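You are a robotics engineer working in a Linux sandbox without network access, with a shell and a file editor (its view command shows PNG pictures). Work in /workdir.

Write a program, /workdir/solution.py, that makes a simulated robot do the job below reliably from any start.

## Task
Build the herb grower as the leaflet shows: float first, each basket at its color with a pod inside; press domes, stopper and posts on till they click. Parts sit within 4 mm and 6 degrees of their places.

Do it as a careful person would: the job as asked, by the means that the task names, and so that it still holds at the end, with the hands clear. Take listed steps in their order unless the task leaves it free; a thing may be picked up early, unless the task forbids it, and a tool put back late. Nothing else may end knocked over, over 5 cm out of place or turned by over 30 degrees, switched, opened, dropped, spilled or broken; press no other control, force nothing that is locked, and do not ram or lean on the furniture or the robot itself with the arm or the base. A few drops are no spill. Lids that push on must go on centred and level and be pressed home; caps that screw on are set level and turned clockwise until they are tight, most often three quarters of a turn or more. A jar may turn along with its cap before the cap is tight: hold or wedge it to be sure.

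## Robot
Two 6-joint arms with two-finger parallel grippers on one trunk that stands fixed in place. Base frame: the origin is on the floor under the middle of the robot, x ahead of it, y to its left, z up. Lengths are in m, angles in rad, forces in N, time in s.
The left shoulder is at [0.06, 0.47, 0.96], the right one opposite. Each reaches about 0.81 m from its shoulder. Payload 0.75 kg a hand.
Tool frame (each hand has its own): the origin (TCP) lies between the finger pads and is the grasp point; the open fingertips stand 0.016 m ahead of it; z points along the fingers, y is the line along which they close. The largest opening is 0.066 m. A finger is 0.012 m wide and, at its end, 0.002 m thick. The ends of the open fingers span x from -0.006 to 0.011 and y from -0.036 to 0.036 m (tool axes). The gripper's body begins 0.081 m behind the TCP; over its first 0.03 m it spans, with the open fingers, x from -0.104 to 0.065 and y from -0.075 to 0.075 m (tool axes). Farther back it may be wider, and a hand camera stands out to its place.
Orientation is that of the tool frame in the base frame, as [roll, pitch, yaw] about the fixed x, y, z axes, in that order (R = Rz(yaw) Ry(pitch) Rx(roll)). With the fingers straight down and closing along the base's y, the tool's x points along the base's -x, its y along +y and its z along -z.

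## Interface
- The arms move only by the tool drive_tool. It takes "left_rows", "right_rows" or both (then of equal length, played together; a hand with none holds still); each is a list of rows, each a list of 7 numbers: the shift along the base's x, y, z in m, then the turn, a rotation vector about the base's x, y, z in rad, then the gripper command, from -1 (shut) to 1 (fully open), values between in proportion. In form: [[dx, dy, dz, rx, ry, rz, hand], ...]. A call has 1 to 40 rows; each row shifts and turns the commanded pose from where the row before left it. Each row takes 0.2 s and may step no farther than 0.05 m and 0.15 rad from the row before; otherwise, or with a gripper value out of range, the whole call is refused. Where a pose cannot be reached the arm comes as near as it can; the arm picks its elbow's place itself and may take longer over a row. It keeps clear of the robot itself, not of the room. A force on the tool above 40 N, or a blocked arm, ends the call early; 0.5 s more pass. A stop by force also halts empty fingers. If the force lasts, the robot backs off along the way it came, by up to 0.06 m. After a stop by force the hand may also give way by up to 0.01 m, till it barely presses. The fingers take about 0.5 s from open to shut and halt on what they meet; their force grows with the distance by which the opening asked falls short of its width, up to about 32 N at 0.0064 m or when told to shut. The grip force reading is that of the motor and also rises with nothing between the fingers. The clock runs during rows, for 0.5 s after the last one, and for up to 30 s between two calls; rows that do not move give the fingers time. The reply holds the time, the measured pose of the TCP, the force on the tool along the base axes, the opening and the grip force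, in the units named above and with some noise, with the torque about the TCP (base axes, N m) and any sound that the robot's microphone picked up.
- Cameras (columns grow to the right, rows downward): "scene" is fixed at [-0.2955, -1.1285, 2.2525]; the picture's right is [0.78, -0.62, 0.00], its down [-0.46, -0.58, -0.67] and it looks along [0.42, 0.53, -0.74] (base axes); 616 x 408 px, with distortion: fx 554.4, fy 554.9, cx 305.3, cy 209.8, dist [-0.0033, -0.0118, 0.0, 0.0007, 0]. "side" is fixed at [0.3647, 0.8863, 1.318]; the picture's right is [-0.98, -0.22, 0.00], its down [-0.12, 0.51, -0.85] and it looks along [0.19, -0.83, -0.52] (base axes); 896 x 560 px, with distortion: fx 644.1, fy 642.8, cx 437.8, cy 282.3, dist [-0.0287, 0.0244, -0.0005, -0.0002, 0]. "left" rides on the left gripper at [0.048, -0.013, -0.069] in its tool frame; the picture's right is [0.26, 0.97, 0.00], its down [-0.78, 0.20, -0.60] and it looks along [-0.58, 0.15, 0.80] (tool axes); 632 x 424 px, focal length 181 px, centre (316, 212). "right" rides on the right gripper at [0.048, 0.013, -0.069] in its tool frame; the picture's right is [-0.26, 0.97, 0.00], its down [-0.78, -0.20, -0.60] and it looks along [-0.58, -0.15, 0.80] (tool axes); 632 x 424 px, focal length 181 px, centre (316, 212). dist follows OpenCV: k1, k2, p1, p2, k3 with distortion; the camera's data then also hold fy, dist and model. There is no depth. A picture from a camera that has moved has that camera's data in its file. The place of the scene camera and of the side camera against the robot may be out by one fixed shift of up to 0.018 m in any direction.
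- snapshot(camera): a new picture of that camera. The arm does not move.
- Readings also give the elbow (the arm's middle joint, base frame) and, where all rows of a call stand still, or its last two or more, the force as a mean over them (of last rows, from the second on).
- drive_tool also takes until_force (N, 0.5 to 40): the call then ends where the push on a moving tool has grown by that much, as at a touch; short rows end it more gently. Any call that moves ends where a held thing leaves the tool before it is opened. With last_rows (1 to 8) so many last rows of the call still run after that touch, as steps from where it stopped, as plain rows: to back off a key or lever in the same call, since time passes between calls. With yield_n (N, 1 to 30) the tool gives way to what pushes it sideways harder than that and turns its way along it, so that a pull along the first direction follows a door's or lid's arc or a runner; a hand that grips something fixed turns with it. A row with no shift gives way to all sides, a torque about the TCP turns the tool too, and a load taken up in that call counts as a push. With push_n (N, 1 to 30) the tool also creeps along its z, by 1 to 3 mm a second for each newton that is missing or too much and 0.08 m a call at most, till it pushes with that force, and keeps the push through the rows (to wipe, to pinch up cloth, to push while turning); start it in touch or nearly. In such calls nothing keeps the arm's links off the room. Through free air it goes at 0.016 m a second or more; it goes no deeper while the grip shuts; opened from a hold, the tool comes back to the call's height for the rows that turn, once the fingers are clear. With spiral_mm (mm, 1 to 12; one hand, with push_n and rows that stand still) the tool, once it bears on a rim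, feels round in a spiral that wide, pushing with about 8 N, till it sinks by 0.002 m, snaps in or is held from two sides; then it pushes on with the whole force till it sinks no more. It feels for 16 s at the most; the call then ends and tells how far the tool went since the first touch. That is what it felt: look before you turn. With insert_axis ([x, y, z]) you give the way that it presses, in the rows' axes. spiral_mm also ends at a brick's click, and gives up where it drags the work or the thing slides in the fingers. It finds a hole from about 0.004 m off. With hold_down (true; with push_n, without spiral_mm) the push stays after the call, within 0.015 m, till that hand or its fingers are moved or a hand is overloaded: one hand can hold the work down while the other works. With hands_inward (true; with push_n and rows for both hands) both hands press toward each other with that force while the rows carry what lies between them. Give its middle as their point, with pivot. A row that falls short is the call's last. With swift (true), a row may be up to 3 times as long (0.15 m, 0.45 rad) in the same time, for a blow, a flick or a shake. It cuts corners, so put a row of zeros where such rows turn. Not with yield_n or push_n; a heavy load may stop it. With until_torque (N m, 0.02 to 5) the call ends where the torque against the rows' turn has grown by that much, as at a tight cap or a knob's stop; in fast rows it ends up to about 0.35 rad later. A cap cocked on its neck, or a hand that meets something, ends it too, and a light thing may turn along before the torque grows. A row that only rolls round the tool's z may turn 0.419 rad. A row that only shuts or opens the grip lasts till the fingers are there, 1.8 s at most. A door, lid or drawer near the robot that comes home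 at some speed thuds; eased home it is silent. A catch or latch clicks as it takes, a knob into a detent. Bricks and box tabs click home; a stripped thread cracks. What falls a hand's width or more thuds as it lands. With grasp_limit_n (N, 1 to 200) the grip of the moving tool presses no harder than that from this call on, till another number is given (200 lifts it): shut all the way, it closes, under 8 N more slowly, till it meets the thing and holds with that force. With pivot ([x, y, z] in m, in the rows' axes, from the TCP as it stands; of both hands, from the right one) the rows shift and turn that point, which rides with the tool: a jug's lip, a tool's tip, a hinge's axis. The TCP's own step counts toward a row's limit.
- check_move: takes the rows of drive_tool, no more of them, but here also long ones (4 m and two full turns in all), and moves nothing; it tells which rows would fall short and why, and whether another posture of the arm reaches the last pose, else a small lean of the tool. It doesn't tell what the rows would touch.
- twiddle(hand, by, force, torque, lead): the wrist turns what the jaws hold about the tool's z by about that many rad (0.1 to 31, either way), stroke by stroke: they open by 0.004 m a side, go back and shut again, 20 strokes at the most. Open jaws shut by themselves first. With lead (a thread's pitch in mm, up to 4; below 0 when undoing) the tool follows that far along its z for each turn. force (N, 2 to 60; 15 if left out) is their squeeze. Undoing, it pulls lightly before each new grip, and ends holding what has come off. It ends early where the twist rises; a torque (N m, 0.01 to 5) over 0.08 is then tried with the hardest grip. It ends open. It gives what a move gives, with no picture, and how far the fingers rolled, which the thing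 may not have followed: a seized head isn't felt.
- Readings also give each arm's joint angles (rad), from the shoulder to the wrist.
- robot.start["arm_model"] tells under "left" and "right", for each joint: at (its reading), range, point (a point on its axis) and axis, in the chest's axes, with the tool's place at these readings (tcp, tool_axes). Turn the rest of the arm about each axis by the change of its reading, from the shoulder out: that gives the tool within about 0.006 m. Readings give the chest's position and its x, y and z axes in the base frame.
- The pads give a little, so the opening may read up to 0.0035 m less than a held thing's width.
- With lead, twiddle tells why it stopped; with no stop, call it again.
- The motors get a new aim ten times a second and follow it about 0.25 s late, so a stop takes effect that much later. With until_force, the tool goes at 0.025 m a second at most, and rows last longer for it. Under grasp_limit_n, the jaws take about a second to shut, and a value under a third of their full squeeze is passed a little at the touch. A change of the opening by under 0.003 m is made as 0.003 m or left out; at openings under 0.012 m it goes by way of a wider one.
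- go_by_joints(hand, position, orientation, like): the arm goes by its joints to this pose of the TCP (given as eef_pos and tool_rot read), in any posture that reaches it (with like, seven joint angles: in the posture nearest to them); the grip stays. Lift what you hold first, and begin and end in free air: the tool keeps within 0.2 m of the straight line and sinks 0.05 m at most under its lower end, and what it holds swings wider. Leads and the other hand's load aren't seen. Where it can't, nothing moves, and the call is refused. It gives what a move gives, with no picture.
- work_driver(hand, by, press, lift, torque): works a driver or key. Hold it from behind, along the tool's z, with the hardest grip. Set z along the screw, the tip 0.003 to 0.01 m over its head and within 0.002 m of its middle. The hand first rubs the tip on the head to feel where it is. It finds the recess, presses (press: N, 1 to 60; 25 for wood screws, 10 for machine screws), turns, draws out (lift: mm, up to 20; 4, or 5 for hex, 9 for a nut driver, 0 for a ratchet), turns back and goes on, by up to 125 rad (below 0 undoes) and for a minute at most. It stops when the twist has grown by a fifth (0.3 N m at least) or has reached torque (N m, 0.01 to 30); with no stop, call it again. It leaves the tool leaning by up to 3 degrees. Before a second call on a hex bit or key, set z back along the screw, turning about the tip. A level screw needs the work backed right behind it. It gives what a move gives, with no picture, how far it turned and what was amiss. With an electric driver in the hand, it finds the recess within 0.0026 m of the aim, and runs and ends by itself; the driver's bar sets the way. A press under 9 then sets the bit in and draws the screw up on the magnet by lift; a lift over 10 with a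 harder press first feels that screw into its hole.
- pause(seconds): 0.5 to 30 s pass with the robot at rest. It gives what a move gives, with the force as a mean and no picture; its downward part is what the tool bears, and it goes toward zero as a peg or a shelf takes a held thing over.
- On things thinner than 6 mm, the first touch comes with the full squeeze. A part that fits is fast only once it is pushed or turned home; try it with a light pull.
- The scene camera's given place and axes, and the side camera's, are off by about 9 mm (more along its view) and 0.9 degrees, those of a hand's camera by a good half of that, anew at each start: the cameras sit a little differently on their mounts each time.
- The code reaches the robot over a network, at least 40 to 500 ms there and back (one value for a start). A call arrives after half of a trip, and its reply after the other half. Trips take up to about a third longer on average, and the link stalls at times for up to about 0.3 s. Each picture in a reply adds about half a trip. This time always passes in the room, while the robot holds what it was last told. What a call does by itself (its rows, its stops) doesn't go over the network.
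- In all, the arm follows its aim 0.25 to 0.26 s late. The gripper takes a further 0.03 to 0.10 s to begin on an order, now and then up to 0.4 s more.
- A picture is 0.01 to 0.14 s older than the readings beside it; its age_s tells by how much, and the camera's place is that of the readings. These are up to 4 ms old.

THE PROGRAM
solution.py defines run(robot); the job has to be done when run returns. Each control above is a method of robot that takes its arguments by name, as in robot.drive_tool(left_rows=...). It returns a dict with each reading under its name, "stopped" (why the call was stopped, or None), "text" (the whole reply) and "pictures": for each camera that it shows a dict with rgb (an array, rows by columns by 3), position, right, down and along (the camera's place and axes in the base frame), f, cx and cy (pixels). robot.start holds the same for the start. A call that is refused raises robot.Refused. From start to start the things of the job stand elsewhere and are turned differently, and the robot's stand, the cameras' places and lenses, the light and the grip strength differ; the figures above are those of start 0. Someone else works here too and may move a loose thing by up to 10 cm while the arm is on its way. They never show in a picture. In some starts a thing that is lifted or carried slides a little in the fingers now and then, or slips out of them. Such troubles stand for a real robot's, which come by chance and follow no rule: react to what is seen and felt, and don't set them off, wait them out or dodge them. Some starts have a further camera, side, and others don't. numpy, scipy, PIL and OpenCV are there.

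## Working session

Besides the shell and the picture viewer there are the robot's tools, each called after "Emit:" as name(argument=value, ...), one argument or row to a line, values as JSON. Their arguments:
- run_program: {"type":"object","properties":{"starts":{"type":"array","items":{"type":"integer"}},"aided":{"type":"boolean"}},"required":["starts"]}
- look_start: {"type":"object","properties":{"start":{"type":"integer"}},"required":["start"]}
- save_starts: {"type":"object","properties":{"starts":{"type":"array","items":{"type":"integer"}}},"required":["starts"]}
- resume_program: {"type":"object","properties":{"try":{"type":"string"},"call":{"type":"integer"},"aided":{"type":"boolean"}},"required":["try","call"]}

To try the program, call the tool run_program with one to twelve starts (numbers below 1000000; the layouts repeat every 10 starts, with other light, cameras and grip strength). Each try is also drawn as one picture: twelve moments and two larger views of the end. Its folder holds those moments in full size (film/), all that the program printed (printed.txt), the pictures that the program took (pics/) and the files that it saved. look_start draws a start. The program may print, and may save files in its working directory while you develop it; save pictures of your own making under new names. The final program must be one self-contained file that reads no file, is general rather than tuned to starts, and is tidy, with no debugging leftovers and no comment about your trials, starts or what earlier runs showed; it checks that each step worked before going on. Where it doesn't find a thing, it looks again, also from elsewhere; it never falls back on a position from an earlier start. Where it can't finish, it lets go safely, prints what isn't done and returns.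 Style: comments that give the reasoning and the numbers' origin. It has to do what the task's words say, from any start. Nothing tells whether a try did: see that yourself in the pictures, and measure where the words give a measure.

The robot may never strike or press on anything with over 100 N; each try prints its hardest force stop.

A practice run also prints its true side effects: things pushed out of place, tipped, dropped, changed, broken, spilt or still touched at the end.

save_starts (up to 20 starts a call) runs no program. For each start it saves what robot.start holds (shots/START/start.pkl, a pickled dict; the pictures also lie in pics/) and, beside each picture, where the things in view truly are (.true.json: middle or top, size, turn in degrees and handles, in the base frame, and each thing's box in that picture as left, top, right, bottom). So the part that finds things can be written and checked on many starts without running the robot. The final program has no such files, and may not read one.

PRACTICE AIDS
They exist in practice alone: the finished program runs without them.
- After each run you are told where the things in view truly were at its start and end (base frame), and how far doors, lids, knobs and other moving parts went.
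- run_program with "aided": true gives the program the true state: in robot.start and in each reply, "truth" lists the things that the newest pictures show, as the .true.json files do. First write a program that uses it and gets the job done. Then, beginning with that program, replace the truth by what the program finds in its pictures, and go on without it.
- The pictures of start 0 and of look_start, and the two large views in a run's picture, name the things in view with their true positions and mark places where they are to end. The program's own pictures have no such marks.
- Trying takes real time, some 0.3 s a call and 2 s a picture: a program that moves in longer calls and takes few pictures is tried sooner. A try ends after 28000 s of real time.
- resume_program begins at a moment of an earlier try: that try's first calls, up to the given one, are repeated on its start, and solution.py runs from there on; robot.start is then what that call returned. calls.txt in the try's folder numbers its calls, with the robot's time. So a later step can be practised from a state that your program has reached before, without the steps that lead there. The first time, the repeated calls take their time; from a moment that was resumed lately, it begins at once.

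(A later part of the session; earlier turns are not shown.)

```bash
cd /workdir && cat src/i_hands.py
```

```text
# ---------------------------------------------------------------- handling

# Where a small part is tried in turn, in mm beside the measured seat: along the camera's line of
# sight, where pictures tell least, and across it. Aim and move together scatter by about 1 mm.
ASIDE = [(0, 0), (0, 0), (1.5, 0), (-1.5, 0), (0, 1.5), (0, -1.5), (0, 0)]
FIRM = np.arange(6, 40, 5)      # N; push fits take 5 to 45, and the robot stops itself at 40


class Seat:
    """Where a part belongs: a point (mm) of the things that bear it. On its way the part first meets them
    at the height depth; it is in if it stops less than slack above its place. A part that fingers cannot
    follow is let go above its place and slides the rest."""

    def __init__(self, name, bases, point, depth, slack, clicks=False, slides=0):
        self.name, self.bases, self.point = name, bases, np.array(point) * MM
        self.depth, self.slack, self.clicks, self.slides = depth * MM, slack * MM, clicks, slides * MM

    @property
    def pose(self):
        points = [place(base.pose, self.point) for base in self.bases]
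        along = points[-1] - points[0] if len(points) > 1 else self.bases[0].pose[:3, 0]
        return pose(np.mean(points, 0), turn(2, np.arctan2(along[1], along[0])))

    @property
    def release(self):
        return shifted(self.pose, self.slides * UP)

    def holds(self, thing):
        """Whether the part, as last measured, is in. A long part that is not rides up with one side."""
        shape = thing.shape
        point = 0 * UP if shape is POST else shape.middle
        off = place(thing.pose, point) - place(self.pose, point)
        if norm(off) < 0.03: say('seated?', thing.name, off * 1000, lean_of(thing.pose) / DEG, thing.pose[2, :2] * np.ptp(shape.box, axis=0)[:2] * 1000)  #dev
        level = lean_of(thing.pose) < 8 * DEG if shape.round else np.abs(thing.pose[2, :2]) @ np.ptp(shape.box, axis=0)[:2] < self.slack
        highest = self.slack * (0.7 if shape.round and not self.clicks else 1)
        return level and not thing.askew and norm(off[:2]) < 5 * MM and -8 * MM < off[2] < highest


def squared(hold):
    """A round thing's pose in the tool frame after the pads have centred it and turned it square to them."""
    axis = hold[:3, 2]
    pinched = hold[:3, 3] + axis * ((PADS - hold[:3, 3]) @ axis)
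    return pose(pinched * [1, 0, 1], spin(np.cross(axis, unit(axis * [1, 0, 1])))) @ pose(-pinched) @ hold


def aim(arm, goal, near):
    """The tool's pose that puts the held thing at a goal; a round thing keeps the turn it has near there."""
    R = (near @ arm.hold)[:3, :3]
    if arm.held.shape.round:
        goal = pose(goal[:3, 3], spin(np.cross(R[:, 2], goal[:3, 2])) @ R)
    return goal @ inverse(arm.hold)


class Hands:
    def __init__(self, room, eyes):
        self.room, self.eyes = room, eyes

    def rise(self, arm, height=LIFT):
        """Straight up, as far as the arm reaches."""
        path = arm.line(shifted(arm.tool, height * UP))
        path = path[np.cumprod(arm.slack(path) > min(0, arm.slack(arm.q)) - 0.04) > 0]
        return arm.follow(path, pace=0.012, free=False) if len(path) else None

    def take(self, thing, move):
        """Checks from above that the thing is still there, goes down and shuts the fingers on it."""
        arm, grasp = move.arm, move.grasp
        self.eyes.use(arm)
        arm.grip = 2 * grasp.opening / FULL_OPENING - 1
        self.room.travel(arm, shifted(move.tool, LIFT * UP))
        planned, view, thing.views = thing.pose, arm.look(), []
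        # Each time this picture disagrees with the earlier ones, they count for less.
        margins = (1, 0.8, 0.4) if thing.shape is POST else (2, 0.8) if thing.shape.round else (1, 0.3)
        share = self.eyes.confirm(thing, [view], *np.multiply(margins, min(1 + thing.doubts, 4 / margins[0])))
        note('hover', view, [thing], self.room)  #dev
        if share is not None and share <= max(0, usual(thing) - 0.06 * thing.doubts):
            thing.doubts += 1
            raise Trouble(f"the {thing.name} is not where it was")
        loose = thing.shape.round and 30 * DEG < lean_of(thing.pose) < 150 * DEG or not grasp.width
        move.tool = target = thing.pose @ inverse(planned) @ move.tool
        arm.settle(shifted(target, min(LIFT, (thing.shape.radius + thing.middle[2] + 0.018 - target[2, 3])) * UP))
        stop = arm.follow(arm.line(target), pace=0.01, free=False)
        for within in np.linspace(1.8, 3.5, 9) * MM:
            # Near the end of its reach the hand may shift by millimetres as it eases, so that comes before the check.
            stop = stop or arm.ease()
            say('down', gap(arm.tool, target) * 1000, 'tilt', np.degrees(np.arccos(min(1, -target[2, 2]))))  #dev
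            # Beside a lying thing the fingertips may meet the table a little early, which does no harm.
            off = norm((target[:3, 3] - arm.tcp) * [1, 1, 0.55 if loose and arm.tcp[2] > target[2, 3] else 1])
            if stop or off > 9 * MM:
                break
            if off < within:
                arm.shut(thing.shape.squeeze)
                say('shut', thing.name, arm.opening * 1000, (grasp.width or 0) * 1000, arm.reply[arm.name + '_grip_force'], gap(arm.tool, target) * 1000)  #dev
                # The pads give by up to 3.5 mm.
                wider = arm.opening - (grasp.width or min(arm.opening, 2 * thing.shape.box[1, 0]))
                if arm.opening < 2 * MM or wider < -5 * MM:
                    break
                if wider < 3 * MM and (loose or -1 * MM - within < arm.tcp[2] - target[2, 3] < within + 2.7 * MM):
                    hold = inverse(arm.tool) @ thing.pose
                    return squared(hold) if thing.shape.round else hold
                if loose:                   # it may roll away as the fingers open
                    break
                if wider > 3 * MM:          # the fingertips have caught a flange or shoulder just below
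                    target = shifted(target, 2 * MM * UP)
                arm.set_opening(grasp.opening)
            stop = arm.follow(arm.line(target), pace=0.004, free=False)
        arm.set_opening(grasp.opening)
        self.rise(arm)
        raise Trouble(f"the fingers did not close well on the {thing.name}")

    def pick(self, thing, move):
        """Takes and lifts a thing. A short part that was found tipped, or that sits oddly in the fingers,
        may be askew by more than pictures show."""
        arm, shape, tipped = move.arm, thing.shape, 6 * DEG < lean_of(thing.pose) < 60 * DEG
        arm.hold = arm.first_hold = self.take(thing, move)
        arm.held, arm.took = thing, move
        if thing.home is None and not shape.round:
            thing.home = thing.pose
        if shape is DOME and self.eyes.anchor.distance(thing.middle[None], 1)[0] < 0.04:
            # Wedged on its basket it would take that along; a small circle lets the deck knock the basket off.
            self.rise(arm, 16 * MM)
            arm.follow(arm.ik(shifted(arm.tool, 6 * MM * turn(2, HEADINGS)[:, :, 0])), pace=0.004, free=False)
        self.rise(arm)
        _, share = self.look_at_hand(arm)
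        if not shape.round:
            arm.first_hold = arm.hold
        elif shape is not POST and not thing.rested:
            thing.askew |= tipped or arm.opening > (move.grasp.width or 0) + 1 * MM or share < usual(thing) + 0.03
        say('picked', thing.name, 'askew', thing.askew, tipped, (arm.opening - (move.grasp.width or 0)) * 1000, share)  #dev

    def look_at_hand(self, arm, *earlier):
        """A picture of the held thing, and the share of its edges that fit there."""
        if arm.opening < 2 * MM:
            raise Trouble(f"the {arm.held.name} has slipped out")
        view = arm.look()
        share = self.eyes.post_in_hand(arm, [*earlier, view]) if arm.held.shape is POST else self.eyes.in_hand(arm, view)
        note('held', view, [arm.held], self.room)  #dev
        return view, share

    def let_go(self, arm):
        arm.ease()
        thing, arm.held, narrow = arm.held, None, arm.opening + 2 * MM
        wide = min(max(arm.took.grasp.opening, arm.opening + 8 * MM), FULL_OPENING)
        for _ in range(3):
            arm.set_opening(wide)
            if arm.opening > wide - 3 * MM:
                break
            # The fingers are inside a basket's mouth, and spread there they would lift it.
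            arm.set_opening(min(narrow, arm.opening - 3 * MM))
            self.rise(arm, 6 * MM)
        self.rise(arm)
        return thing

    def drag(self, thing, move, goal):
        arm, step = move.arm, goal @ inverse(thing.pose)
        hold = self.take(thing, move)
        arm.follow(arm.line(step @ arm.tool), pace=0.006, free=False)
        dragged = arm.tool @ hold
        self.eyes.put(thing, pose([*dragged[:2, 3], thing.pose[2, 3]], turn(2, heading_of(dragged))))
        arm.set_opening(move.grasp.opening)
        self.rise(arm)

    def roll(self, basket, move, rolled, way):
        """Pushes a lying basket along with the part in the hand, slowly enough for it to stop when that does."""
        arm, basket.views = move.arm, []
        self.room.travel(arm, shifted(move.tool, LIFT * UP))
        view = self.look_at_hand(arm)[0]
        note('roll', view, [basket], self.room)  #dev
        if self.eyes.confirm(basket, [view], 2, 0.8) != 0:
            arm.settle(aim(arm, way[0], move.tool), within=1.5 * MM)
            arm.follow(arm.ik(shifted(arm.tool, way[:, :3, 3] - way[0, :3, 3])), pace=0.003, free=False)
            basket.pose = rolled
            self.rise(arm)

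    def sink(self, arm, target, heights, short):
        """Lowers the tool to one height over the target after the other, till it stays behind: it has
        touched then, with about 0.7 N for each millimetre. short tells how high it still is."""
        for height in heights:
            # Near full reach a single move may fall short by chance, so an early touch has to be felt twice.
            for _ in range(2 if height > 0 else 1):
                stop = arm.follow(arm.line(shifted(target, height * UP)), pace=0.004, free=False)
                say('lower', height * 1000, short() * 1000, gap(target, arm.tool) * 1000, arm.reply[arm.name + '_wrist_force'])  #dev
                if stop:
                    return
                if short() < height + (3.5 if height > 0 else 2) * MM:
                    break
            else:
                return

    def set_down(self, arm, tool, hold):
        """Puts the held thing where that tool pose and hold would have it, to be taken anew."""
        goal = tool @ hold
        self.room.travel(arm, shifted(tool, (0.03 if arm.held.shape.round else LIFT) * UP))
        self.look_at_hand(arm)
        target = aim(arm, goal, tool)
        if arm.slack(arm.ik(target)) < -0.03:       # it has swung too far in the fingers to be righted here
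            target = tool
        arm.settle(shifted(target, 0.022 * UP), tries=1)
        self.sink(arm, target, np.array([3, -2.5, -6, -10]) * MM, lambda: arm.tcp[2] - target[2, 3])
        say('set down', gap(target, arm.tool) * 1000, goal[:3, 3] * 1000)  #dev
        thing = self.let_go(arm)
        thing.askew, thing.rested = False, True
        thing.pose = shifted(goal, (thing.pose[:3, 3] - goal[:3, 3]) * [1, 1, 0])
        view = arm.look()
        if self.eyes.confirm(thing, [view], 2.5, 1) and lean_of(goal) < 1 * DEG:
            thing.views = [view]
        note('set down', view, [thing], self.room)  #dev

    def put_back(self, arm):
        """A long part goes back to its first place, since it would not balance on its seat's edge again."""
        hold = inverse(arm.took.grasp.pose)
        for seat in self.room.stands:
            if arm.held.shape is POST and seat.holds(arm.held.at(arm.took.tool @ hold)):
                return self.insert(arm.took, seat)
        self.set_down(arm, arm.took.tool if arm.held.home is None else arm.held.home @ arm.took.grasp.pose, hold)

    def put_away(self, arm):
        """Frees the hand in any case: if the part cannot go back, it goes down where it is."""
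        try:
            self.put_back(arm)
        except Trouble:
            if arm.opening > 2 * MM:
                height = carry(arm.held.pose, arm.held.shape.skin)[:, 2].min() - self.room.table
                target = shifted(arm.tool, -height * UP)
                self.sink(arm, target, np.arange(height, -0.01, -0.008), lambda: arm.tcp[2] - target[2, 3])
            self.let_go(arm)

    def vantage(self, arm, tool, seat, earlier):
        """A pose near the seat from which the held thing and the fingers hide little of it, and which
        differs from the earlier ones."""
        shifts = np.array([r * turn(2, heading)[:, 0] + (seat.depth + height) * UP for r, height in (
            (0.02, 0.02), (0.04, 0.02), (0.07, 0.03), (0.1, 0.06)) for heading in HEADINGS[::2]] + [(seat.depth + 0.02) * UP])
        T = shifted(tool, shifts)
        score = (100 * np.minimum(self.room.clearance(arm, arm.ik(T), arm.opening, loaded=True) - 0.01, 0)
                 + 100 * np.minimum(arm.slack(arm.ik(T)), 0) - 8 * norm(shifts[:, :2]))
        entry, near = seat.release[:3, 3] + seat.depth * UP, 0.02 if arm.held.shape.round else 0.15
        for k in np.flatnonzero(score > score.max() - 3):
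            shown = sum((1 / (1 + (norm(self.room.in_sight(arm, T[k], base) - entry) / near) ** 4)).sum()
                        for base in (seat.bases if arm.held.shape is not LAMP else [self.eyes.anchor]))
            score[k] += np.log(1 + shown) - 0.4 * sum(norm(T[k, :3, 3] - view.tool[:3, 3]) < 0.02 for view in earlier)
        return T[score.argmax()]

    def backdrop(self, arm, tool):
        """A picture of the held post against the bare deck, or else a tray. Against the table its foot is lost."""
        shifts = np.array([r * turn(2, heading)[:, 0] + height * UP
                           for r in np.arange(0, 0.25, 0.03) for heading in HEADINGS for height in (0.04, 0.07, 0.1)])
        T = shifted(tool, shifts)
        eye = place(T, arm.stated_mount[:3, 3])[:, None]
        rays = carry(T @ arm.hold, [10 * MM * turn(2, a)[:, 0] + h * UP for a in HEADINGS[::3] for h in (0, 0.03)]) - eye
        score = (100 * np.minimum(self.room.clearance(arm, arm.ik(T), arm.opening, loaded=True) - 0.014, 0)
                 + 100 * np.minimum(arm.slack(arm.ik(T)) - 0.02, 0) - 2 * norm(shifts))
        for thing in self.room.things:
            if thing.shape in (DECK, SMALL_TRAY, LARGE_TRAY):
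                behind = eye + rays * (thing.pose[2, 3] + PLATE * MM - eye[..., 2:]) / rays[..., 2:]
                bare = (thing.distance(behind - 2 * MM * UP) < 0) & (self.room.distance(behind + 8 * MM * UP) > 6 * MM)
                score += bare.mean(1) * (1 if thing.shape is DECK else 0.6)
        self.room.travel(arm, T[score.argmax()])
        view = arm.look()
        note('backdrop', view, [arm.held], self.room)  #dev
        return view

    def line_up(self, arm, tool, seat, views):
        """Measures the held thing and its seat in one picture, so that the camera's errors drop out."""
        earlier = [self.backdrop(arm, tool)] if arm.held.shape is POST else []
        self.room.travel(arm, self.vantage(arm, tool, seat, views))
        view, _ = self.look_at_hand(arm, *earlier)
        self.eyes.follow_work([view])
        for base in seat.bases:
            if base is not self.eyes.anchor and arm.held.shape.round and self.eyes.confirm(base, [view], 1.2, 0.5) == 0:
                self.eyes.anchor.views = []
                raise Trouble(f"the {base.name} is not in its place")
        note('line up', view, [arm.held, self.eyes.anchor] + seat.bases, self.room)  #dev
        return view

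    def insert(self, move, seat):
        """Lowers the held part into its seat. If it lands on the rim, it is lifted and tried a little aside."""
        arm, tool, views = move.arm, move.tool, []
        thing, clicks = arm.held, arm.clicks
        for aside in ASIDE[:{DECK: 1, LAMP: 2}.get(thing.shape)]:         # a miss loosens the hold on a long part
            views.append(self.line_up(arm, tool, seat, views))
            tool = aim(arm, seat.release, tool)
            across = unit(tool[:3, 1] * [1, 1, 0])
            target = shifted(tool, (aside[0] * np.cross(across, UP) + aside[1] * across) * MM)
            above = shifted(target, (seat.depth + 6 * MM) * UP)
            self.room.travel(arm, above)
            arm.settle(above, within=0.7 * MM)
            say('above', aside, gap(target, arm.tool) * 1000, 'tilt', np.degrees(np.arccos(-target[2, 2])))  #dev
            if self.lower(arm, target, seat) or arm.clicks > clicks or thing.shape is POST and self.stuck(arm):
                break
            self.rise(arm, max(5 * MM, above[2, 3] + 5 * MM - arm.tcp[2]))
        else:
            # Either the part or its seat is not where it seems, so both are measured anew.
            thing.askew = thing.shape is not POST
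            for base in seat.bases + [self.eyes.anchor]:
                base.views = []
            raise Trouble(f"the {thing.name} does not go in")
        if thing.shape is LAMP:
            # The posts have 3 mm of play at their tops, so the bar is drawn over the middle of the deck.
            arm.follow(arm.line(shifted(arm.tool, (self.eyes.anchor.middle - thing.middle) * [1, 1, 0])), pace=0.004, free=False)
            for post in seat.bases:
                post.pose = pose(post.pose[:3, 3])
        self.let_go(arm)
        thing.pose, thing.clicked, thing.rested = seat.pose, arm.clicks > clicks, False
        if seat.clicks:
            self.room.work.append(thing)
        else:
            self.eyes.measure(thing, arm)

    def stuck(self, arm):
        """Whether the held post is wedged in its seat. Lifting by 12 mm pulls with 8 N, too little to tip the trough."""
        low = arm.tcp[2]
        self.rise(arm, 12 * MM)
        say('stuck?', (arm.tcp[2] - low) * 1000)  #dev
        return arm.tcp[2] - low < 5 * MM

    def lower(self, arm, target, seat):
        """Whether the part went in."""
        shape, goal = arm.held.shape, target @ arm.hold
        # A long part that catches with one end tips, so both ends count.
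        ends = np.array([[-1, 0, 0], [1, 0, 0]]) * shape.box[1, 0] * (not shape.round)

        def short():
            return (carry(arm.tool @ arm.hold, ends) - carry(goal, ends))[:, 2].max()

        first = seat.depth - 6 * MM
        heights = np.linspace(first, -3 * MM, int((first + 3 * MM) / ((5 if shape is DOME else 10) * MM)) + 2)
        self.sink(arm, target, [first, 0] if seat.slides else [*heights, -6 * MM], short)
        # A deck that rides on its 6 mm lip hardly shows it; higher up it has met the float's stem, which only gives way.
        for low, high, radius in {DECK: [(-9, 7.5, 4), (2, 7.5, 4)], LAMP: [(seat.slack / MM, 25, 5)] * 4}.get(shape, []):
            if low < short() / MM < high:
                self.rub(arm, target, radius * MM)
                self.sink(arm, target, [-4 * MM], short)
        if not shape.round and self.look_at_hand(arm)[1] < 0.7 and shape is DECK:
            return False                    # it has twisted in the fingers; otherwise 0.9 of its edges show
        # Through the grip alone a part takes 0.45 of the squeeze; then the fingers just slide.
        touch = short()
        if seat.clicks and touch < seat.slack + 2 * MM:
            self.bear(arm, arm.hold[:3, 3], np.linspace(0, 0.45 * shape.squeeze, 4)[1:])
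        say('short', short() * 1000, gap(target, arm.tool) * 1000)  #dev
        # A cap that has missed lets the hand skid aside. A post leans with the hand, but beside its ear it meets nothing.
        missed = touch < -2 * MM if shape is POST else norm(gap(target, arm.tool)[:2]) > 6 * MM
        return short() < seat.slack and not (seat.clicks and missed)

    def rub(self, arm, target, radius):
        """Slides a long part round in a widening spiral, so that one side after the other drops in. The joints
        are so soft that their commands must also run ahead by the part's friction, 1.2 N under a push of 1.4 N."""
        phase = np.linspace(0, 1, 73)[1:]
        size = np.minimum(0.3 + phase, 6 * (1 - phase)).clip(0, 1)
        way = size[:, None] * turn(2, 6 * np.pi * phase)[:, :, 0]
        wag = 0.8 * DEG * size * np.sin(10 * np.pi * phase)
        q = arm.ik(nudged(shifted(target, (arm.tcp[2] - target[2, 3] - 2 * MM) * UP), np.c_[radius * way, wag[:, None] * UP]))
        arm.follow(q + arm.give(q, 1.2 * way - 1.4 * UP), pace=0.004, free=False)
        say('rub', gap(target, arm.tool) * 1000)  #dev

    def bear(self, arm, at, forces):
        """Presses harder and harder till it clicks."""
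        over, clicks = arm.tool, arm.clicks
        for force in forces:
            stop = arm.press(over, force, at)
            say('press', force, gap(over, arm.tool) * 1000, arm.reply[arm.name + '_wrist_force'], arm.opening * 1000)  #dev
            # Bare fingertips that drift aside are about to skid off.
            drift = arm.tcp - over[:3, 3]
            if stop or arm.clicks > clicks or norm(drift) > 12 * MM or not arm.held and norm(drift[:2]) > 4.5 * MM:
                break
        arm.ease()

    def poke(self, thing, seat, move):
        """Presses with shut fingers on a part that has not clicked. Returns whether it sat well enough for that."""
        arm, planned, clicks = move.arm, thing.pose, move.arm.clicks
        self.eyes.use(arm)
        arm.grip = -1.0
        self.room.travel(arm, shifted(move.tool, 0.035 * UP))
        view = arm.look()
        self.eyes.follow_work([view])
        note('push', view, [thing, self.eyes.anchor], self.room)  #dev
        target = thing.pose @ inverse(planned) @ move.tool
        arm.settle(shifted(target, (seat.depth + 4 * MM) * UP))
        self.sink(arm, target, np.array([3, -3, -6]) * MM, lambda: arm.tcp[2] - target[2, 3])
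        # Higher up it is cocked on the rim, and lower down the fingers have missed it.
        high = arm.tcp[2] - target[2, 3]
        sits = -4 * MM < high < 7 * MM
        if sits and arm.clicks == clicks:
            # One that may be cocked gets only the first two pushes, or it would spring off.
            self.bear(arm, place(inverse(target) @ thing.pose, thing.shape.height * UP), FIRM if high < 3.5 * MM else FIRM[:2])
        # Unless it has clicked, it is set anew if it stays high, as a wedged one does by 5 mm, or after two presses.
        thing.askew = not sits or arm.tcp[2] - target[2, 3] > 2.5 * MM or thing.presses == 1
        say('pushed', thing.name, gap(target, arm.tool) * 1000)  #dev
        self.rise(arm, 0.035)
        return sits

    def drive_in(self, post, seat, move):
        """Takes a post that has not clicked by its top pin, sets it upright and presses on its shoulder."""
        arm = move.arm
        arm.hold = arm.first_hold = self.take(post, move)
        arm.held, arm.took = post, move
        upright = aim(arm, seat.pose, arm.tool)
        arm.follow(arm.line(shifted(upright, (arm.tcp[2] - upright[2, 3]) * UP)), pace=0.004, free=False)
        self.bear(arm, PADS, FIRM)
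        say('pushed', post.name, gap(upright, arm.tool) * 1000)  #dev
        self.let_go(arm)
        post.pose = seat.pose
        return True
```

```bash
cd /workdir && cat src/j_job.py src/d_calib.py
```

```text
# ---------------------------------------------------------------- the job

COLOURS = ("green", "purple", "yellow", "red")
REACH = 0.737               # from the shoulder to fingertips on the table, tilted by 45 degrees


class Job:
    def __init__(self, robot):
        self.arms = [Arm(robot, "left"), Arm(robot, "right")]
        self.room = Room()
        self.eyes, self.planner = Eyes(self.room, self.arms), Planner(self.room, self.arms)
        self.hands = Hands(self.room, self.eyes)
        self.trough, self.deck = Thing("trough", TROUGH, ["white"]), Thing("deck", DECK, ["bamboo"])
        self.lamp, self.float = Thing("lamp bar", LAMP, ["white"]), Thing("float", FLOAT, ["cork", "orange"])
        self.stopper = Thing("stopper", STOPPER, ["blue"])
        self.baskets = [Thing(f"{colour} basket", BASKET, [colour]) for colour in COLOURS]
        self.pods = [Thing("pod", POD, ["peat"]) for _ in COLOURS]
        self.domes = [Thing("dome", DOME, ["clear"]) for _ in COLOURS]
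        self.posts = [Thing("post", POST) for _ in SOCKETS]
        self.trays = [Thing("small tray", SMALL_TRAY, ["grey", "clear"]), Thing("large tray", LARGE_TRAY, ["grey", "clear", "bamboo"])]
        self.leaflet = Thing("leaflet", LEAFLET, ["white"])
        self.sockets = [Seat("socket", self.trays[1:], (*socket, PLATE), 17.5, 10) for socket in SOCKETS]
        self.ears = [Seat("post", [self.trough], (x, 0, EAR_TOP - POST_PIN), POST_PIN, 10, clicks=True) for x in (-EAR_X, EAR_X)]
        self.room.stands = self.sockets + self.ears
        self.left_to_do, self.drags = ["everything"], 0
        self.good_place = None                  # the trough's pose when it was last judged within reach

    def take_stock(self):
        """Calibrates the arms and finds all things, the large and plain ones first."""
        eyes, room, views = self.eyes, self.room, []
        for arm in self.arms:
            self.hands.rise(arm, max(1.04 - arm.tcp[2], 0.005))
        kinds = [[thing] for thing in (self.leaflet, self.trough, self.deck, self.lamp, *self.baskets, self.float, self.stopper)]
        kinds += [self.pods, self.trays[:1], self.domes, self.trays[1:], self.posts]
        for _ in range(3):
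            views += eyes.survey()
            firmness = calibrate(self.arms, views)
            for k, alike in enumerate(kinds):
                if k == 0 or alike and alike[0].shape is DOME:
                    for arm in self.arms:
                        arm.paints = paints_of([view for view in views if view.arm is arm], self.trays[0])
                kinds[k] = alike and eyes.locate(alike, self.places_for(alike, views), views)
            if not any(kinds):
                break
        else:
            raise Trouble("these are nowhere to be seen: " + ", ".join(thing.name for alike in kinds for thing in alike))
        recalibrate(self.arms, views, [thing for thing in room.things if thing is not self.leaflet], firmness)
        say('recalibrated', np.array([arm.errors for arm in self.arms]) * 1000)  #dev
        for thing in room.things:
            thing.pose = levelled(thing)
        room.table, room.work = np.mean([tray.pose[2, 3] for tray in self.trays]), [self.trough]
        # The lamp bar looks the same either way round; it is taken to lie as the deck beside it does.
        if self.lamp.pose[:3, 0] @ self.deck.pose[:3, 0] < 0:
            self.lamp.pose = self.lamp.pose @ pose(R=turn(2, np.pi))
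        order = eyes.label_colours(self.deck, views, COLOURS)
        self.baskets = [self.baskets[COLOURS.index(colour)] for colour in order]
        note('stock', views[-1], [], room)  #dev

    def places_for(self, alike, views):
        """The large tray is mostly covered and the posts have no colour, so what they are next to leads to them."""
        shape, tray = alike[0].shape, self.trays[1]
        if shape is LEAFLET:
            return leaflet_guesses(views, self.room.table)
        if shape is POST:
            return [] if tray.pose is None else [socket.pose for socket in self.sockets]
        if shape is LARGE_TRAY:
            return [] if self.deck.pose is None else [self.deck.pose @ pose([0, -0.062, -0.020])]
        return self.eyes.candidates(alike[0], views, *WORK_PLACE, len(alike) + (2 if shape.round else 4))

    def stages(self):
        """The leaflet's steps: for each seat the parts that fit it."""
        trough, deck = [self.trough], [self.deck]
        return [[(Seat("float", trough, (*STEM_HOLE, FLOOR), 34, 7), [self.float])],
                [(Seat("deck", trough, (0, 0, RIM), 28, 4), deck)],
                [(Seat(basket.name, deck, (*hole, PLATE - FLANGE), FLANGE, 6), [basket])
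                 for basket, hole in zip(self.baskets, BASKET_HOLES)],
                [(Seat(f"pod in the {basket.name}", [basket], (0, 0, 3), 29, 7, slides=26), self.pods) for basket in self.baskets],
                [(Seat(f"dome on the {basket.name}", [basket], (0, 0, COLLAR), 12, 5, clicks=True), self.domes)
                 for basket in self.baskets],
                [(Seat("stopper", deck, (*FILL_HOLE, PLATE - PLUG), PLUG, 5.5, clicks=True), [self.stopper])],
                [(ear, self.posts) for ear in self.ears],
                [(Seat("lamp bar", self.posts, (0, 0, POST_SHOULDER), 16.5, 5.5), [self.lamp])]]

    def nearest_arm(self, thing):
        return min(self.arms, key=lambda arm: norm(arm.shoulder - thing.middle) + 0.3 * norm(arm.tcp - thing.middle))

    def trough_stands_well(self):
        """Whether the trough's ears are still where they were judged, give or take what the arms disagree by."""
        return bool(self.trough.views) and self.good_place is not None and all(
            norm(place(self.trough.pose, ear.point) - place(self.good_place, ear.point)) < 0.015 for ear in self.ears)

    def place_trough(self):
        """Drags the trough nearer if the deck, a post or the lamp bar would hardly reach it."""
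        pin = EAR_TOP - POST_PIN
        loads = [(self.deck, (0, 0, RIM)), (self.lamp, (0, 0, pin + POST_SHOULDER))]
        loads += [(post, (x, 0, pin)) for post, x in zip(self.posts, (-EAR_X, EAR_X))]
        while not self.trough_stands_well():
            self.eyes.inspect(self.trough, self.nearest_arm(self.trough))
            goal = self.planner.better_place(self.trough, [(thing, pose(np.array(point) * MM)) for thing, point in loads])
            if goal is None or self.drags == 6:
                self.good_place = self.trough.pose
            else:
                self.drags, self.trough.views = self.drags + 1, []
                self.hands.drag(self.trough, self.planner.wall_pinch(self.trough, goal), goal)

    def recover(self, thing):
        """After a mishap the part is looked at anew, and also for whether it has left the hand."""
        thing.views = []
        for arm in self.arms:
            if arm.held:
                arm.ease()
                if arm.opening < 2 * MM:
                    arm.held, thing.askew, thing.rested = None, False, False
                    thing.pose = thing.shape.resting(thing.middle * [1, 1, 0] + self.room.table * UP)
                    self.hands.rise(arm, 0.03)

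    def fetch(self, basket):
        """Rolls a basket nearer that lies too far off to be gripped. The float, held by its stem, serves
        as a longer finger."""
        arm = min(self.arms, key=lambda arm: norm(arm.shoulder - basket.middle))
        for _ in range(16):
            holder = next((arm for arm in self.arms if arm.held), None)
            doubt = 0 if basket.views else 0.015
            if norm((basket.middle - arm.shoulder)[:2]) + doubt < REACH or abs(basket.pose[2, 2]) > 0.5:
                return
            try:
                if not holder:
                    self.place_trough()
                if not basket.views:
                    self.eyes.inspect(basket, holder or arm)
                elif not holder and not self.float.views:
                    self.eyes.inspect(self.float, self.nearest_arm(self.float))
                else:
                    rolled, way = self.planner.rolling(basket, arm)
                    move = self.planner.next_move(self.float, way[0])
                    say('fetch', move.arm.name, bool(holder), move.last, move.cost)  #dev
                    if not holder:
                        self.hands.pick(self.float, move)
                    elif move.last:
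                        self.hands.roll(basket, move, rolled, way)
                    else:
                        self.hands.set_down(holder, move.tool, holder.hold)
            except Trouble as trouble:
                say('TROUBLE', trouble)  #dev
                self.recover(self.float)

    def advance(self, thing, seat):
        """One step of the part's way to its seat."""
        holder = next((arm for arm in self.arms if arm.held is thing), None)
        anchor = self.eyes.anchor
        if holder and not anchor.views and not thing.shape.round:
            self.hands.put_back(holder)         # a long part hides too much to search with it in hand
        elif anchor is self.trough and not holder and not self.trough_stands_well():
            self.place_trough()
        elif not anchor.views:
            self.eyes.inspect(anchor, holder or self.nearest_arm(anchor))
        elif holder:
            try:
                move = self.planner.next_move(thing, seat.release)
            except Trouble:
                self.hands.put_back(holder)
                raise
            say('place', thing.name, move.arm.name, move.last, move.cost)  #dev
            self.hands.insert(move, seat) if move.last else self.hands.set_down(holder, move.tool, holder.hold)
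        elif not thing.views:
            self.eyes.inspect(thing, self.nearest_arm(thing))
        elif seat.holds(thing):
            self.room.work.append(thing)
        else:
            move = self.planner.pick(thing, seat.release)
            say('pick', thing.name, move.arm.name, move.cost)  #dev
            # A long part will hide its seat, so that is measured first.
            unseen = [base for base in seat.bases if move.last and not thing.shape.round and not base.seen_by(move.arm)]
            if unseen:
                (self.eyes.inspect if unseen[0] is anchor else self.eyes.measure)(unseen[0], move.arm)
            elif not thing.seen_by(move.arm):
                self.eyes.inspect(thing, move.arm)
            else:
                self.hands.pick(thing, move)

    def secure(self, thing, seat):
        """Presses on a part till it clicks. One that sits well and has stood three hard presses is in."""
        if not self.eyes.anchor.views:
            self.eyes.inspect(self.eyes.anchor, self.nearest_arm(thing))
        move, clicks = self.planner.pushing(thing), [arm.clicks for arm in self.arms]
        if thing.shape is POST:
            self.eyes.measure(thing, move.arm)
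            pressed = bool(thing.views) and seat.holds(thing) and self.hands.drive_in(thing, seat, self.planner.pushing(thing))
        else:
            pressed = self.hands.poke(thing, seat, move)
        thing.clicked, thing.presses = clicks != [arm.clicks for arm in self.arms], thing.presses + pressed
        if thing.clicked:
            thing.askew = False
        elif pressed and thing.presses >= 3 and not thing.askew:
            print(f"The {seat.name} sits in its place, but no click was heard.")
        else:
            self.room.work.remove(thing)
            raise Trouble(f"the {thing.name} does not click")

    def mount(self, thing, seat):
        steps = iter(range(80))
        for patience in reversed(range(10)):
            try:
                while thing not in self.room.work:
                    if next(steps, None) is None:
                        raise Trouble(f"the {thing.name} does not get to its place")
                    self.advance(thing, seat)
                if seat.clicks and not thing.clicked:
                    self.secure(thing, seat)
                return
            except Trouble as trouble:
                say('TROUBLE', trouble)  #dev
                self.recover(thing)
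                if not patience:
                    raise

    def centre_lamp(self):
        """The posts have over 4 mm of play at their tops. The deck sits within 1.5 mm of the trough's
        middle and is measured to 0.7 mm, so the bar has to be within 1.8 mm of the deck's."""
        for _ in range(4):
            off = (self.deck.middle - self.lamp.middle) * [1, 1, 0]
            say('lamp off', off * 1000)  #dev
            if norm(off) < 1.8 * MM:
                return
            move = self.planner.next_move(self.lamp, self.lamp.pose)
            with contextlib.suppress(Trouble):
                self.hands.drag(self.lamp, move, shifted(self.lamp.pose, off))
            self.eyes.measure(self.lamp, move.arm)

    def build(self):
        self.take_stock()
        stages = self.stages()
        stages = [stages[k] for k in globals().get('ONLY', range(8))]  #dev
        self.left_to_do = [seat.name for stage in stages for seat, _ in stage]
        for basket in self.baskets:
            self.fetch(basket)
        for stage in stages:
            while stage:
                # Standing parts go first and near ones before far ones: that makes room round the others.
                seat, thing = min(((seat, thing) for seat, parts in stage for thing in parts if thing not in self.room.work),
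                                  key=lambda pair: (lean_of(pair[1].pose) > 0.5) + norm(self.nearest_arm(pair[1]).shoulder - pair[1].middle))
                say('=====', seat.name)  #dev
                if thing.shape is LAMP and (self.posts[1].middle - self.posts[0].middle) @ self.trough.pose[:3, 0] < 0:
                    self.posts.reverse()
                self.mount(thing, seat)
                stage[:] = [entry for entry in stage if entry[0] is not seat]
                self.left_to_do.remove(seat.name)
        self.centre_lamp()

    def clear_away(self):
        for arm in sorted(self.arms, key=lambda arm: not arm.held):
            try:
                if arm.held:
                    self.hands.put_away(arm)
                self.eyes.park(arm)
            except Trouble as trouble:
                print(f"The {arm.name} hand stays where it is: {trouble}.")


def run(robot):
    robot = Log(robot)  #dev
    job = Job(robot)
    try:
        job.build()
    except Trouble as trouble:
        print(f"Stopped because {trouble}. Not done: {', '.join(job.left_to_do)}.")
    job.clear_away()


# ---------------------------------------------------------------- calibration

# How large an arm's errors may be by the robot's description: six joint offsets, the shift and turn
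# of the camera on the hand, the shift of the shoulder.
ARM_ERRORS = np.array([0.015, 0.007, 0.007, 0.04, 0.03, 0.05] + [5 * MM] * 3 + [0.4 * DEG] * 3 + [1.2 * MM] * 3)
# Points on the edges that outline a finger's end, as fitted to pictures: tool x, y beyond the pad, tool z.
BLADE = MM * np.vstack([np.linspace((-1.66, -0.12, 13.08), (-15, 3.52, -25), 8), np.linspace((0.46, -0.29, 15.11), (3.29, -0.26, 15.16), 3),
                        np.linspace((8.33, 2.5, 14.89), (13.01, 12.32, -8), 8)])


def features(view):
    """Rays (camera axes) and descriptors of a picture's corners, leaving out the black fingers."""
    grey = cv2.cvtColor(view.rgb, cv2.COLOR_RGB2GRAY)
    fingers = cv2.morphologyEx((grey < 28).astype(np.uint8), cv2.MORPH_OPEN, np.ones((7, 7)))
    sift = cv2.SIFT_create(1500, contrastThreshold=0.015, enable_precise_upscale=True)
    points, looks = sift.detectAndCompute(grey, 1 - cv2.dilate(fingers, np.ones((15, 15))))
    if len(points) < 20:
        return np.zeros((0, 3)), np.zeros((0, 128))
    flat = (np.array([p.pt for p in points]) - view.centre) / view.f
    return np.c_[flat, np.ones(len(flat))], np.sqrt(looks / looks.sum(1, keepdims=True))


def tracks_of(views):
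    """Corners that are seen in several pictures: each sighting's picture, corner number and ray."""
    found = [features(view) for view in views]
    first = np.cumsum([0] + [len(rays) for rays, _ in found])
    links = []
    for i, j in itertools.combinations(range(len(views)), 2):
        (rays_i, looks_i), (rays_j, looks_j) = found[i], found[j]
        if min(len(rays_i), len(rays_j)) == 0 or views[i].camera[:3, 2] @ views[j].camera[:3, 2] < 0.3:
            continue
        alike = looks_i @ looks_j.T
        second, best = np.sqrt(np.maximum(2 - 2 * np.partition(alike, -2, 1)[:, -2:], 0)).T
        match = alike.argmax(1)
        mine = np.flatnonzero((best < 0.75 * second) & (alike.argmax(0)[match] == np.arange(len(match))))
        if len(mine) >= 12:
            _, agree = cv2.findEssentialMat(rays_i[mine, :2], rays_j[match[mine], :2], np.eye(3),
                                            cv2.USAC_MAGSAC, 0.999, 0.8 / views[i].f)
            if agree is not None and agree.sum() >= 12:
                mine = mine[agree.ravel() > 0]
                links.append(np.c_[first[i] + mine, first[j] + match[mine]])
    if not links:
        raise Trouble("the pictures have nothing in common")
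    links = np.vstack(links)
    graph = coo_matrix((np.ones(len(links)), links.T), shape=(first[-1],) * 2)
    corner = connected_components(graph, directed=False)[1]
    picture = np.repeat(np.arange(len(views)), np.diff(first))
    pictures_each = np.bincount(np.unique(np.c_[corner, picture], axis=0)[:, 0])
    keep = ((pictures_each == np.bincount(corner)) & (pictures_each >= 2))[corner]
    return picture[keep], np.unique(corner[keep], return_inverse=True)[1], np.vstack([r for r, _ in found])[keep]


def finger_outline(views):
    """Signed distances (pixels) from the fingers' outline: they are what stays dark in all pictures."""
    grey = np.percentile([cv2.cvtColor(view.rgb, cv2.COLOR_RGB2GRAY) for view in views], 80, axis=0)
    _, patches, sizes, _ = cv2.connectedComponentsWithStats(np.uint8(grey > 0.4 * np.percentile(grey, 75)))
    around = np.uint8(patches == 1 + sizes[1:, cv2.CC_STAT_AREA].argmax())
    away = cv2.distanceTransform(around, cv2.DIST_L2, 5) - cv2.distanceTransform(1 - around, cv2.DIST_L2, 5)
    return cv2.GaussianBlur(away + 0.5 - around, (0, 0), 0.8)


def calibrate(arms, views):
    """Finds each arm's errors. The outline of the open fingers tells how the camera sits on the hand,
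    and what the pictures have in common tells the rest (a bundle adjustment)."""
    picture, corner, rays = tracks_of(views)
    count, f = corner.max() + 1, views[0].f
    reads = np.array([view.read for view in views])
    each = [[view for view in views if view.arm is arm] for arm in arms]
    outlines = [finger_outline(own) for own in each]
    blades = np.vstack([(BLADE + [0, FULL_OPENING / 2, 0]) * [1, side, 1] for side in (1, -1)])

    def cameras(x):
        T = np.zeros((len(views), 4, 4))
        for arm, errors in zip(arms, x.reshape(-1, 15) * ARM_ERRORS):
            mine = np.array([view.arm is arm for view in views])
            T[mine] = arm.camera_at(reads[mine], errors)
        return T[picture]

    def off_outline(x):
        misses = []
        for arm, (view, *_), outline, errors in zip(arms, each, outlines, x.reshape(-1, 15) * ARM_ERRORS):
            local = carry(inverse(nudged(arm.stated_mount, errors[6:12])), blades)
            pixels = view.centre + view.f * local[:, :2] / local[:, 2:]
            misses.append(map_coordinates(outline, pixels.T[::-1], order=1, mode="nearest"))
        return np.concatenate(misses)

    def summed(values):
        total = np.zeros((count,) + values.shape[1:])
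        np.add.at(total, corner, values)
        return total

    def misfit(T, places):
        local = ((places[corner] - T[:, :3, 3])[:, None] @ T[:, :3, :3])[:, 0]
        return f * (local[:, :2] / np.maximum(local[:, 2:], 0.02) - rays[:, :2]), local[:, 2]

    x, weight = np.zeros(15 * len(arms)), np.ones(len(picture))
    for trust in np.geomspace(10, 0.35, 14):        # pixels; beyond it a sighting counts less and less
        T = cameras(x)
        along = unit((T[:, :3, :3] @ rays[..., None])[..., 0])
        across, depth = np.eye(3) - along[:, :, None] * along[:, None, :], np.ones(len(picture))
        for _ in range(2):                          # where the rays meet, near ones counting more
            A = across * ((weight + 1e-6) / np.maximum(depth, 0.05) ** 2)[:, None, None]
            places = np.linalg.solve(summed(A) + 1e-9 * np.eye(3), summed(A @ T[:, :3, 3:]))[..., 0]
            error, depth = misfit(T, places)
        usable = summed(1.0 * ((depth < 0.06) | (depth > 5)))[corner] == 0
        weight = usable / (1 + (norm(error) / trust) ** 2) ** 2
        w = np.sqrt(weight)[:, None, None] / trust
        by_x = w * np.stack([misfit(cameras(x + d), places)[0] - error for d in 1e-4 * np.eye(len(x))], -1) / 1e-4
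        by_place = w * np.stack([misfit(T, places + d)[0] - error for d in 1e-6 * np.eye(3)], -1) / 1e-6
        # The corners' own places are eliminated from the equations (Schur complement).
        J = np.concatenate([by_x, w * error[..., None]], -1)
        mixed = summed(by_place.transpose(0, 2, 1) @ J)
        own = np.linalg.solve(summed(by_place.transpose(0, 2, 1) @ by_place) + 1e-3 * np.eye(3), mixed)
        H = np.einsum("nai,naj->ij", J, J) - np.einsum("nai,naj->ij", mixed, own)
        miss = off_outline(x)
        J = np.c_[np.stack([off_outline(x + d) - miss for d in 0.02 * np.eye(len(x))], -1) / 0.02, miss]
        # Neighbouring sightings share their errors, so they count a quarter.
        H = H / 4 + J.T @ (J / (1 + (miss[:, None] / (3 * trust)) ** 2))
        x = x - np.linalg.solve(H[:-1, :-1] + np.eye(len(x)), H[:-1, -1] + x)
    global DOUBT; DOUBT = np.tile(ARM_ERRORS, len(arms))[:, None] * np.linalg.cholesky(np.linalg.inv(H[:-1, :-1] + np.eye(len(x))))  #dev
    say('calibrated', x.reshape(-1, 15) * ARM_ERRORS * 1000, np.median(norm(error[usable])), 'outline', miss.std(), np.bincount([views[k].arm is arms[1] for k in picture]))  #dev
    correct(arms, views, x)
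    return H[:-1, :-1] + np.eye(len(x))


def correct(arms, views, x):
    for arm, errors in zip(arms, x.reshape(-1, 15) * ARM_ERRORS):
        arm.errors = errors
    for view in views:
        view.update()


def recalibrate(arms, views, things, firmness):
    """Pictures from opposite sides have few corners in common, but the things' edges tie them together,
    and the flat ones show what is level. Firmness is the matrix of the first calibration's equations."""
    first = np.concatenate([arm.errors / ARM_ERRORS for arm in arms])
    starts = [thing.pose for thing in things]
    spreads = [spread(thing, 8, 8, 2 if thing.shape.round or lean_of(thing.pose) else 0.05, 2) for thing in things]
    prior = block_diag(firmness, np.eye(6 * len(things)))
    x = np.zeros(len(prior))
    for reach in (3, 2, 1.5, 1, 1):
        H, g = prior.copy(), prior @ x
        for k, thing in enumerate(things):
            for view in showing(thing, views):
                # To move the camera one way is to move the thing the other way.
                cameras = view.arm.camera_at(view.read, view.arm.errors + 0.01 * np.diag(ARM_ERRORS))
                S = np.zeros((6, len(x)))
                S[:, 15 * arms.index(view.arm) + np.arange(15)] = -gap(thing.pose, cameras @ inverse(view.camera) @ thing.pose).T / 0.01
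                S[:, len(first) + 6 * k + np.arange(6)] = spreads[k]
                A = pull(view, thing, things, reach, 0.5 * MM)[0]
                H, g = H + S.T @ A[:, :6] @ S, g - S.T @ A[:, 6]
        x -= np.linalg.solve(H, g)
        correct(arms, views, first + x[:len(first)])
        for thing, start, S, step in zip(things, starts, spreads, x[len(first):].reshape(-1, 6)):
            thing.pose = nudged(start, S @ step)
```

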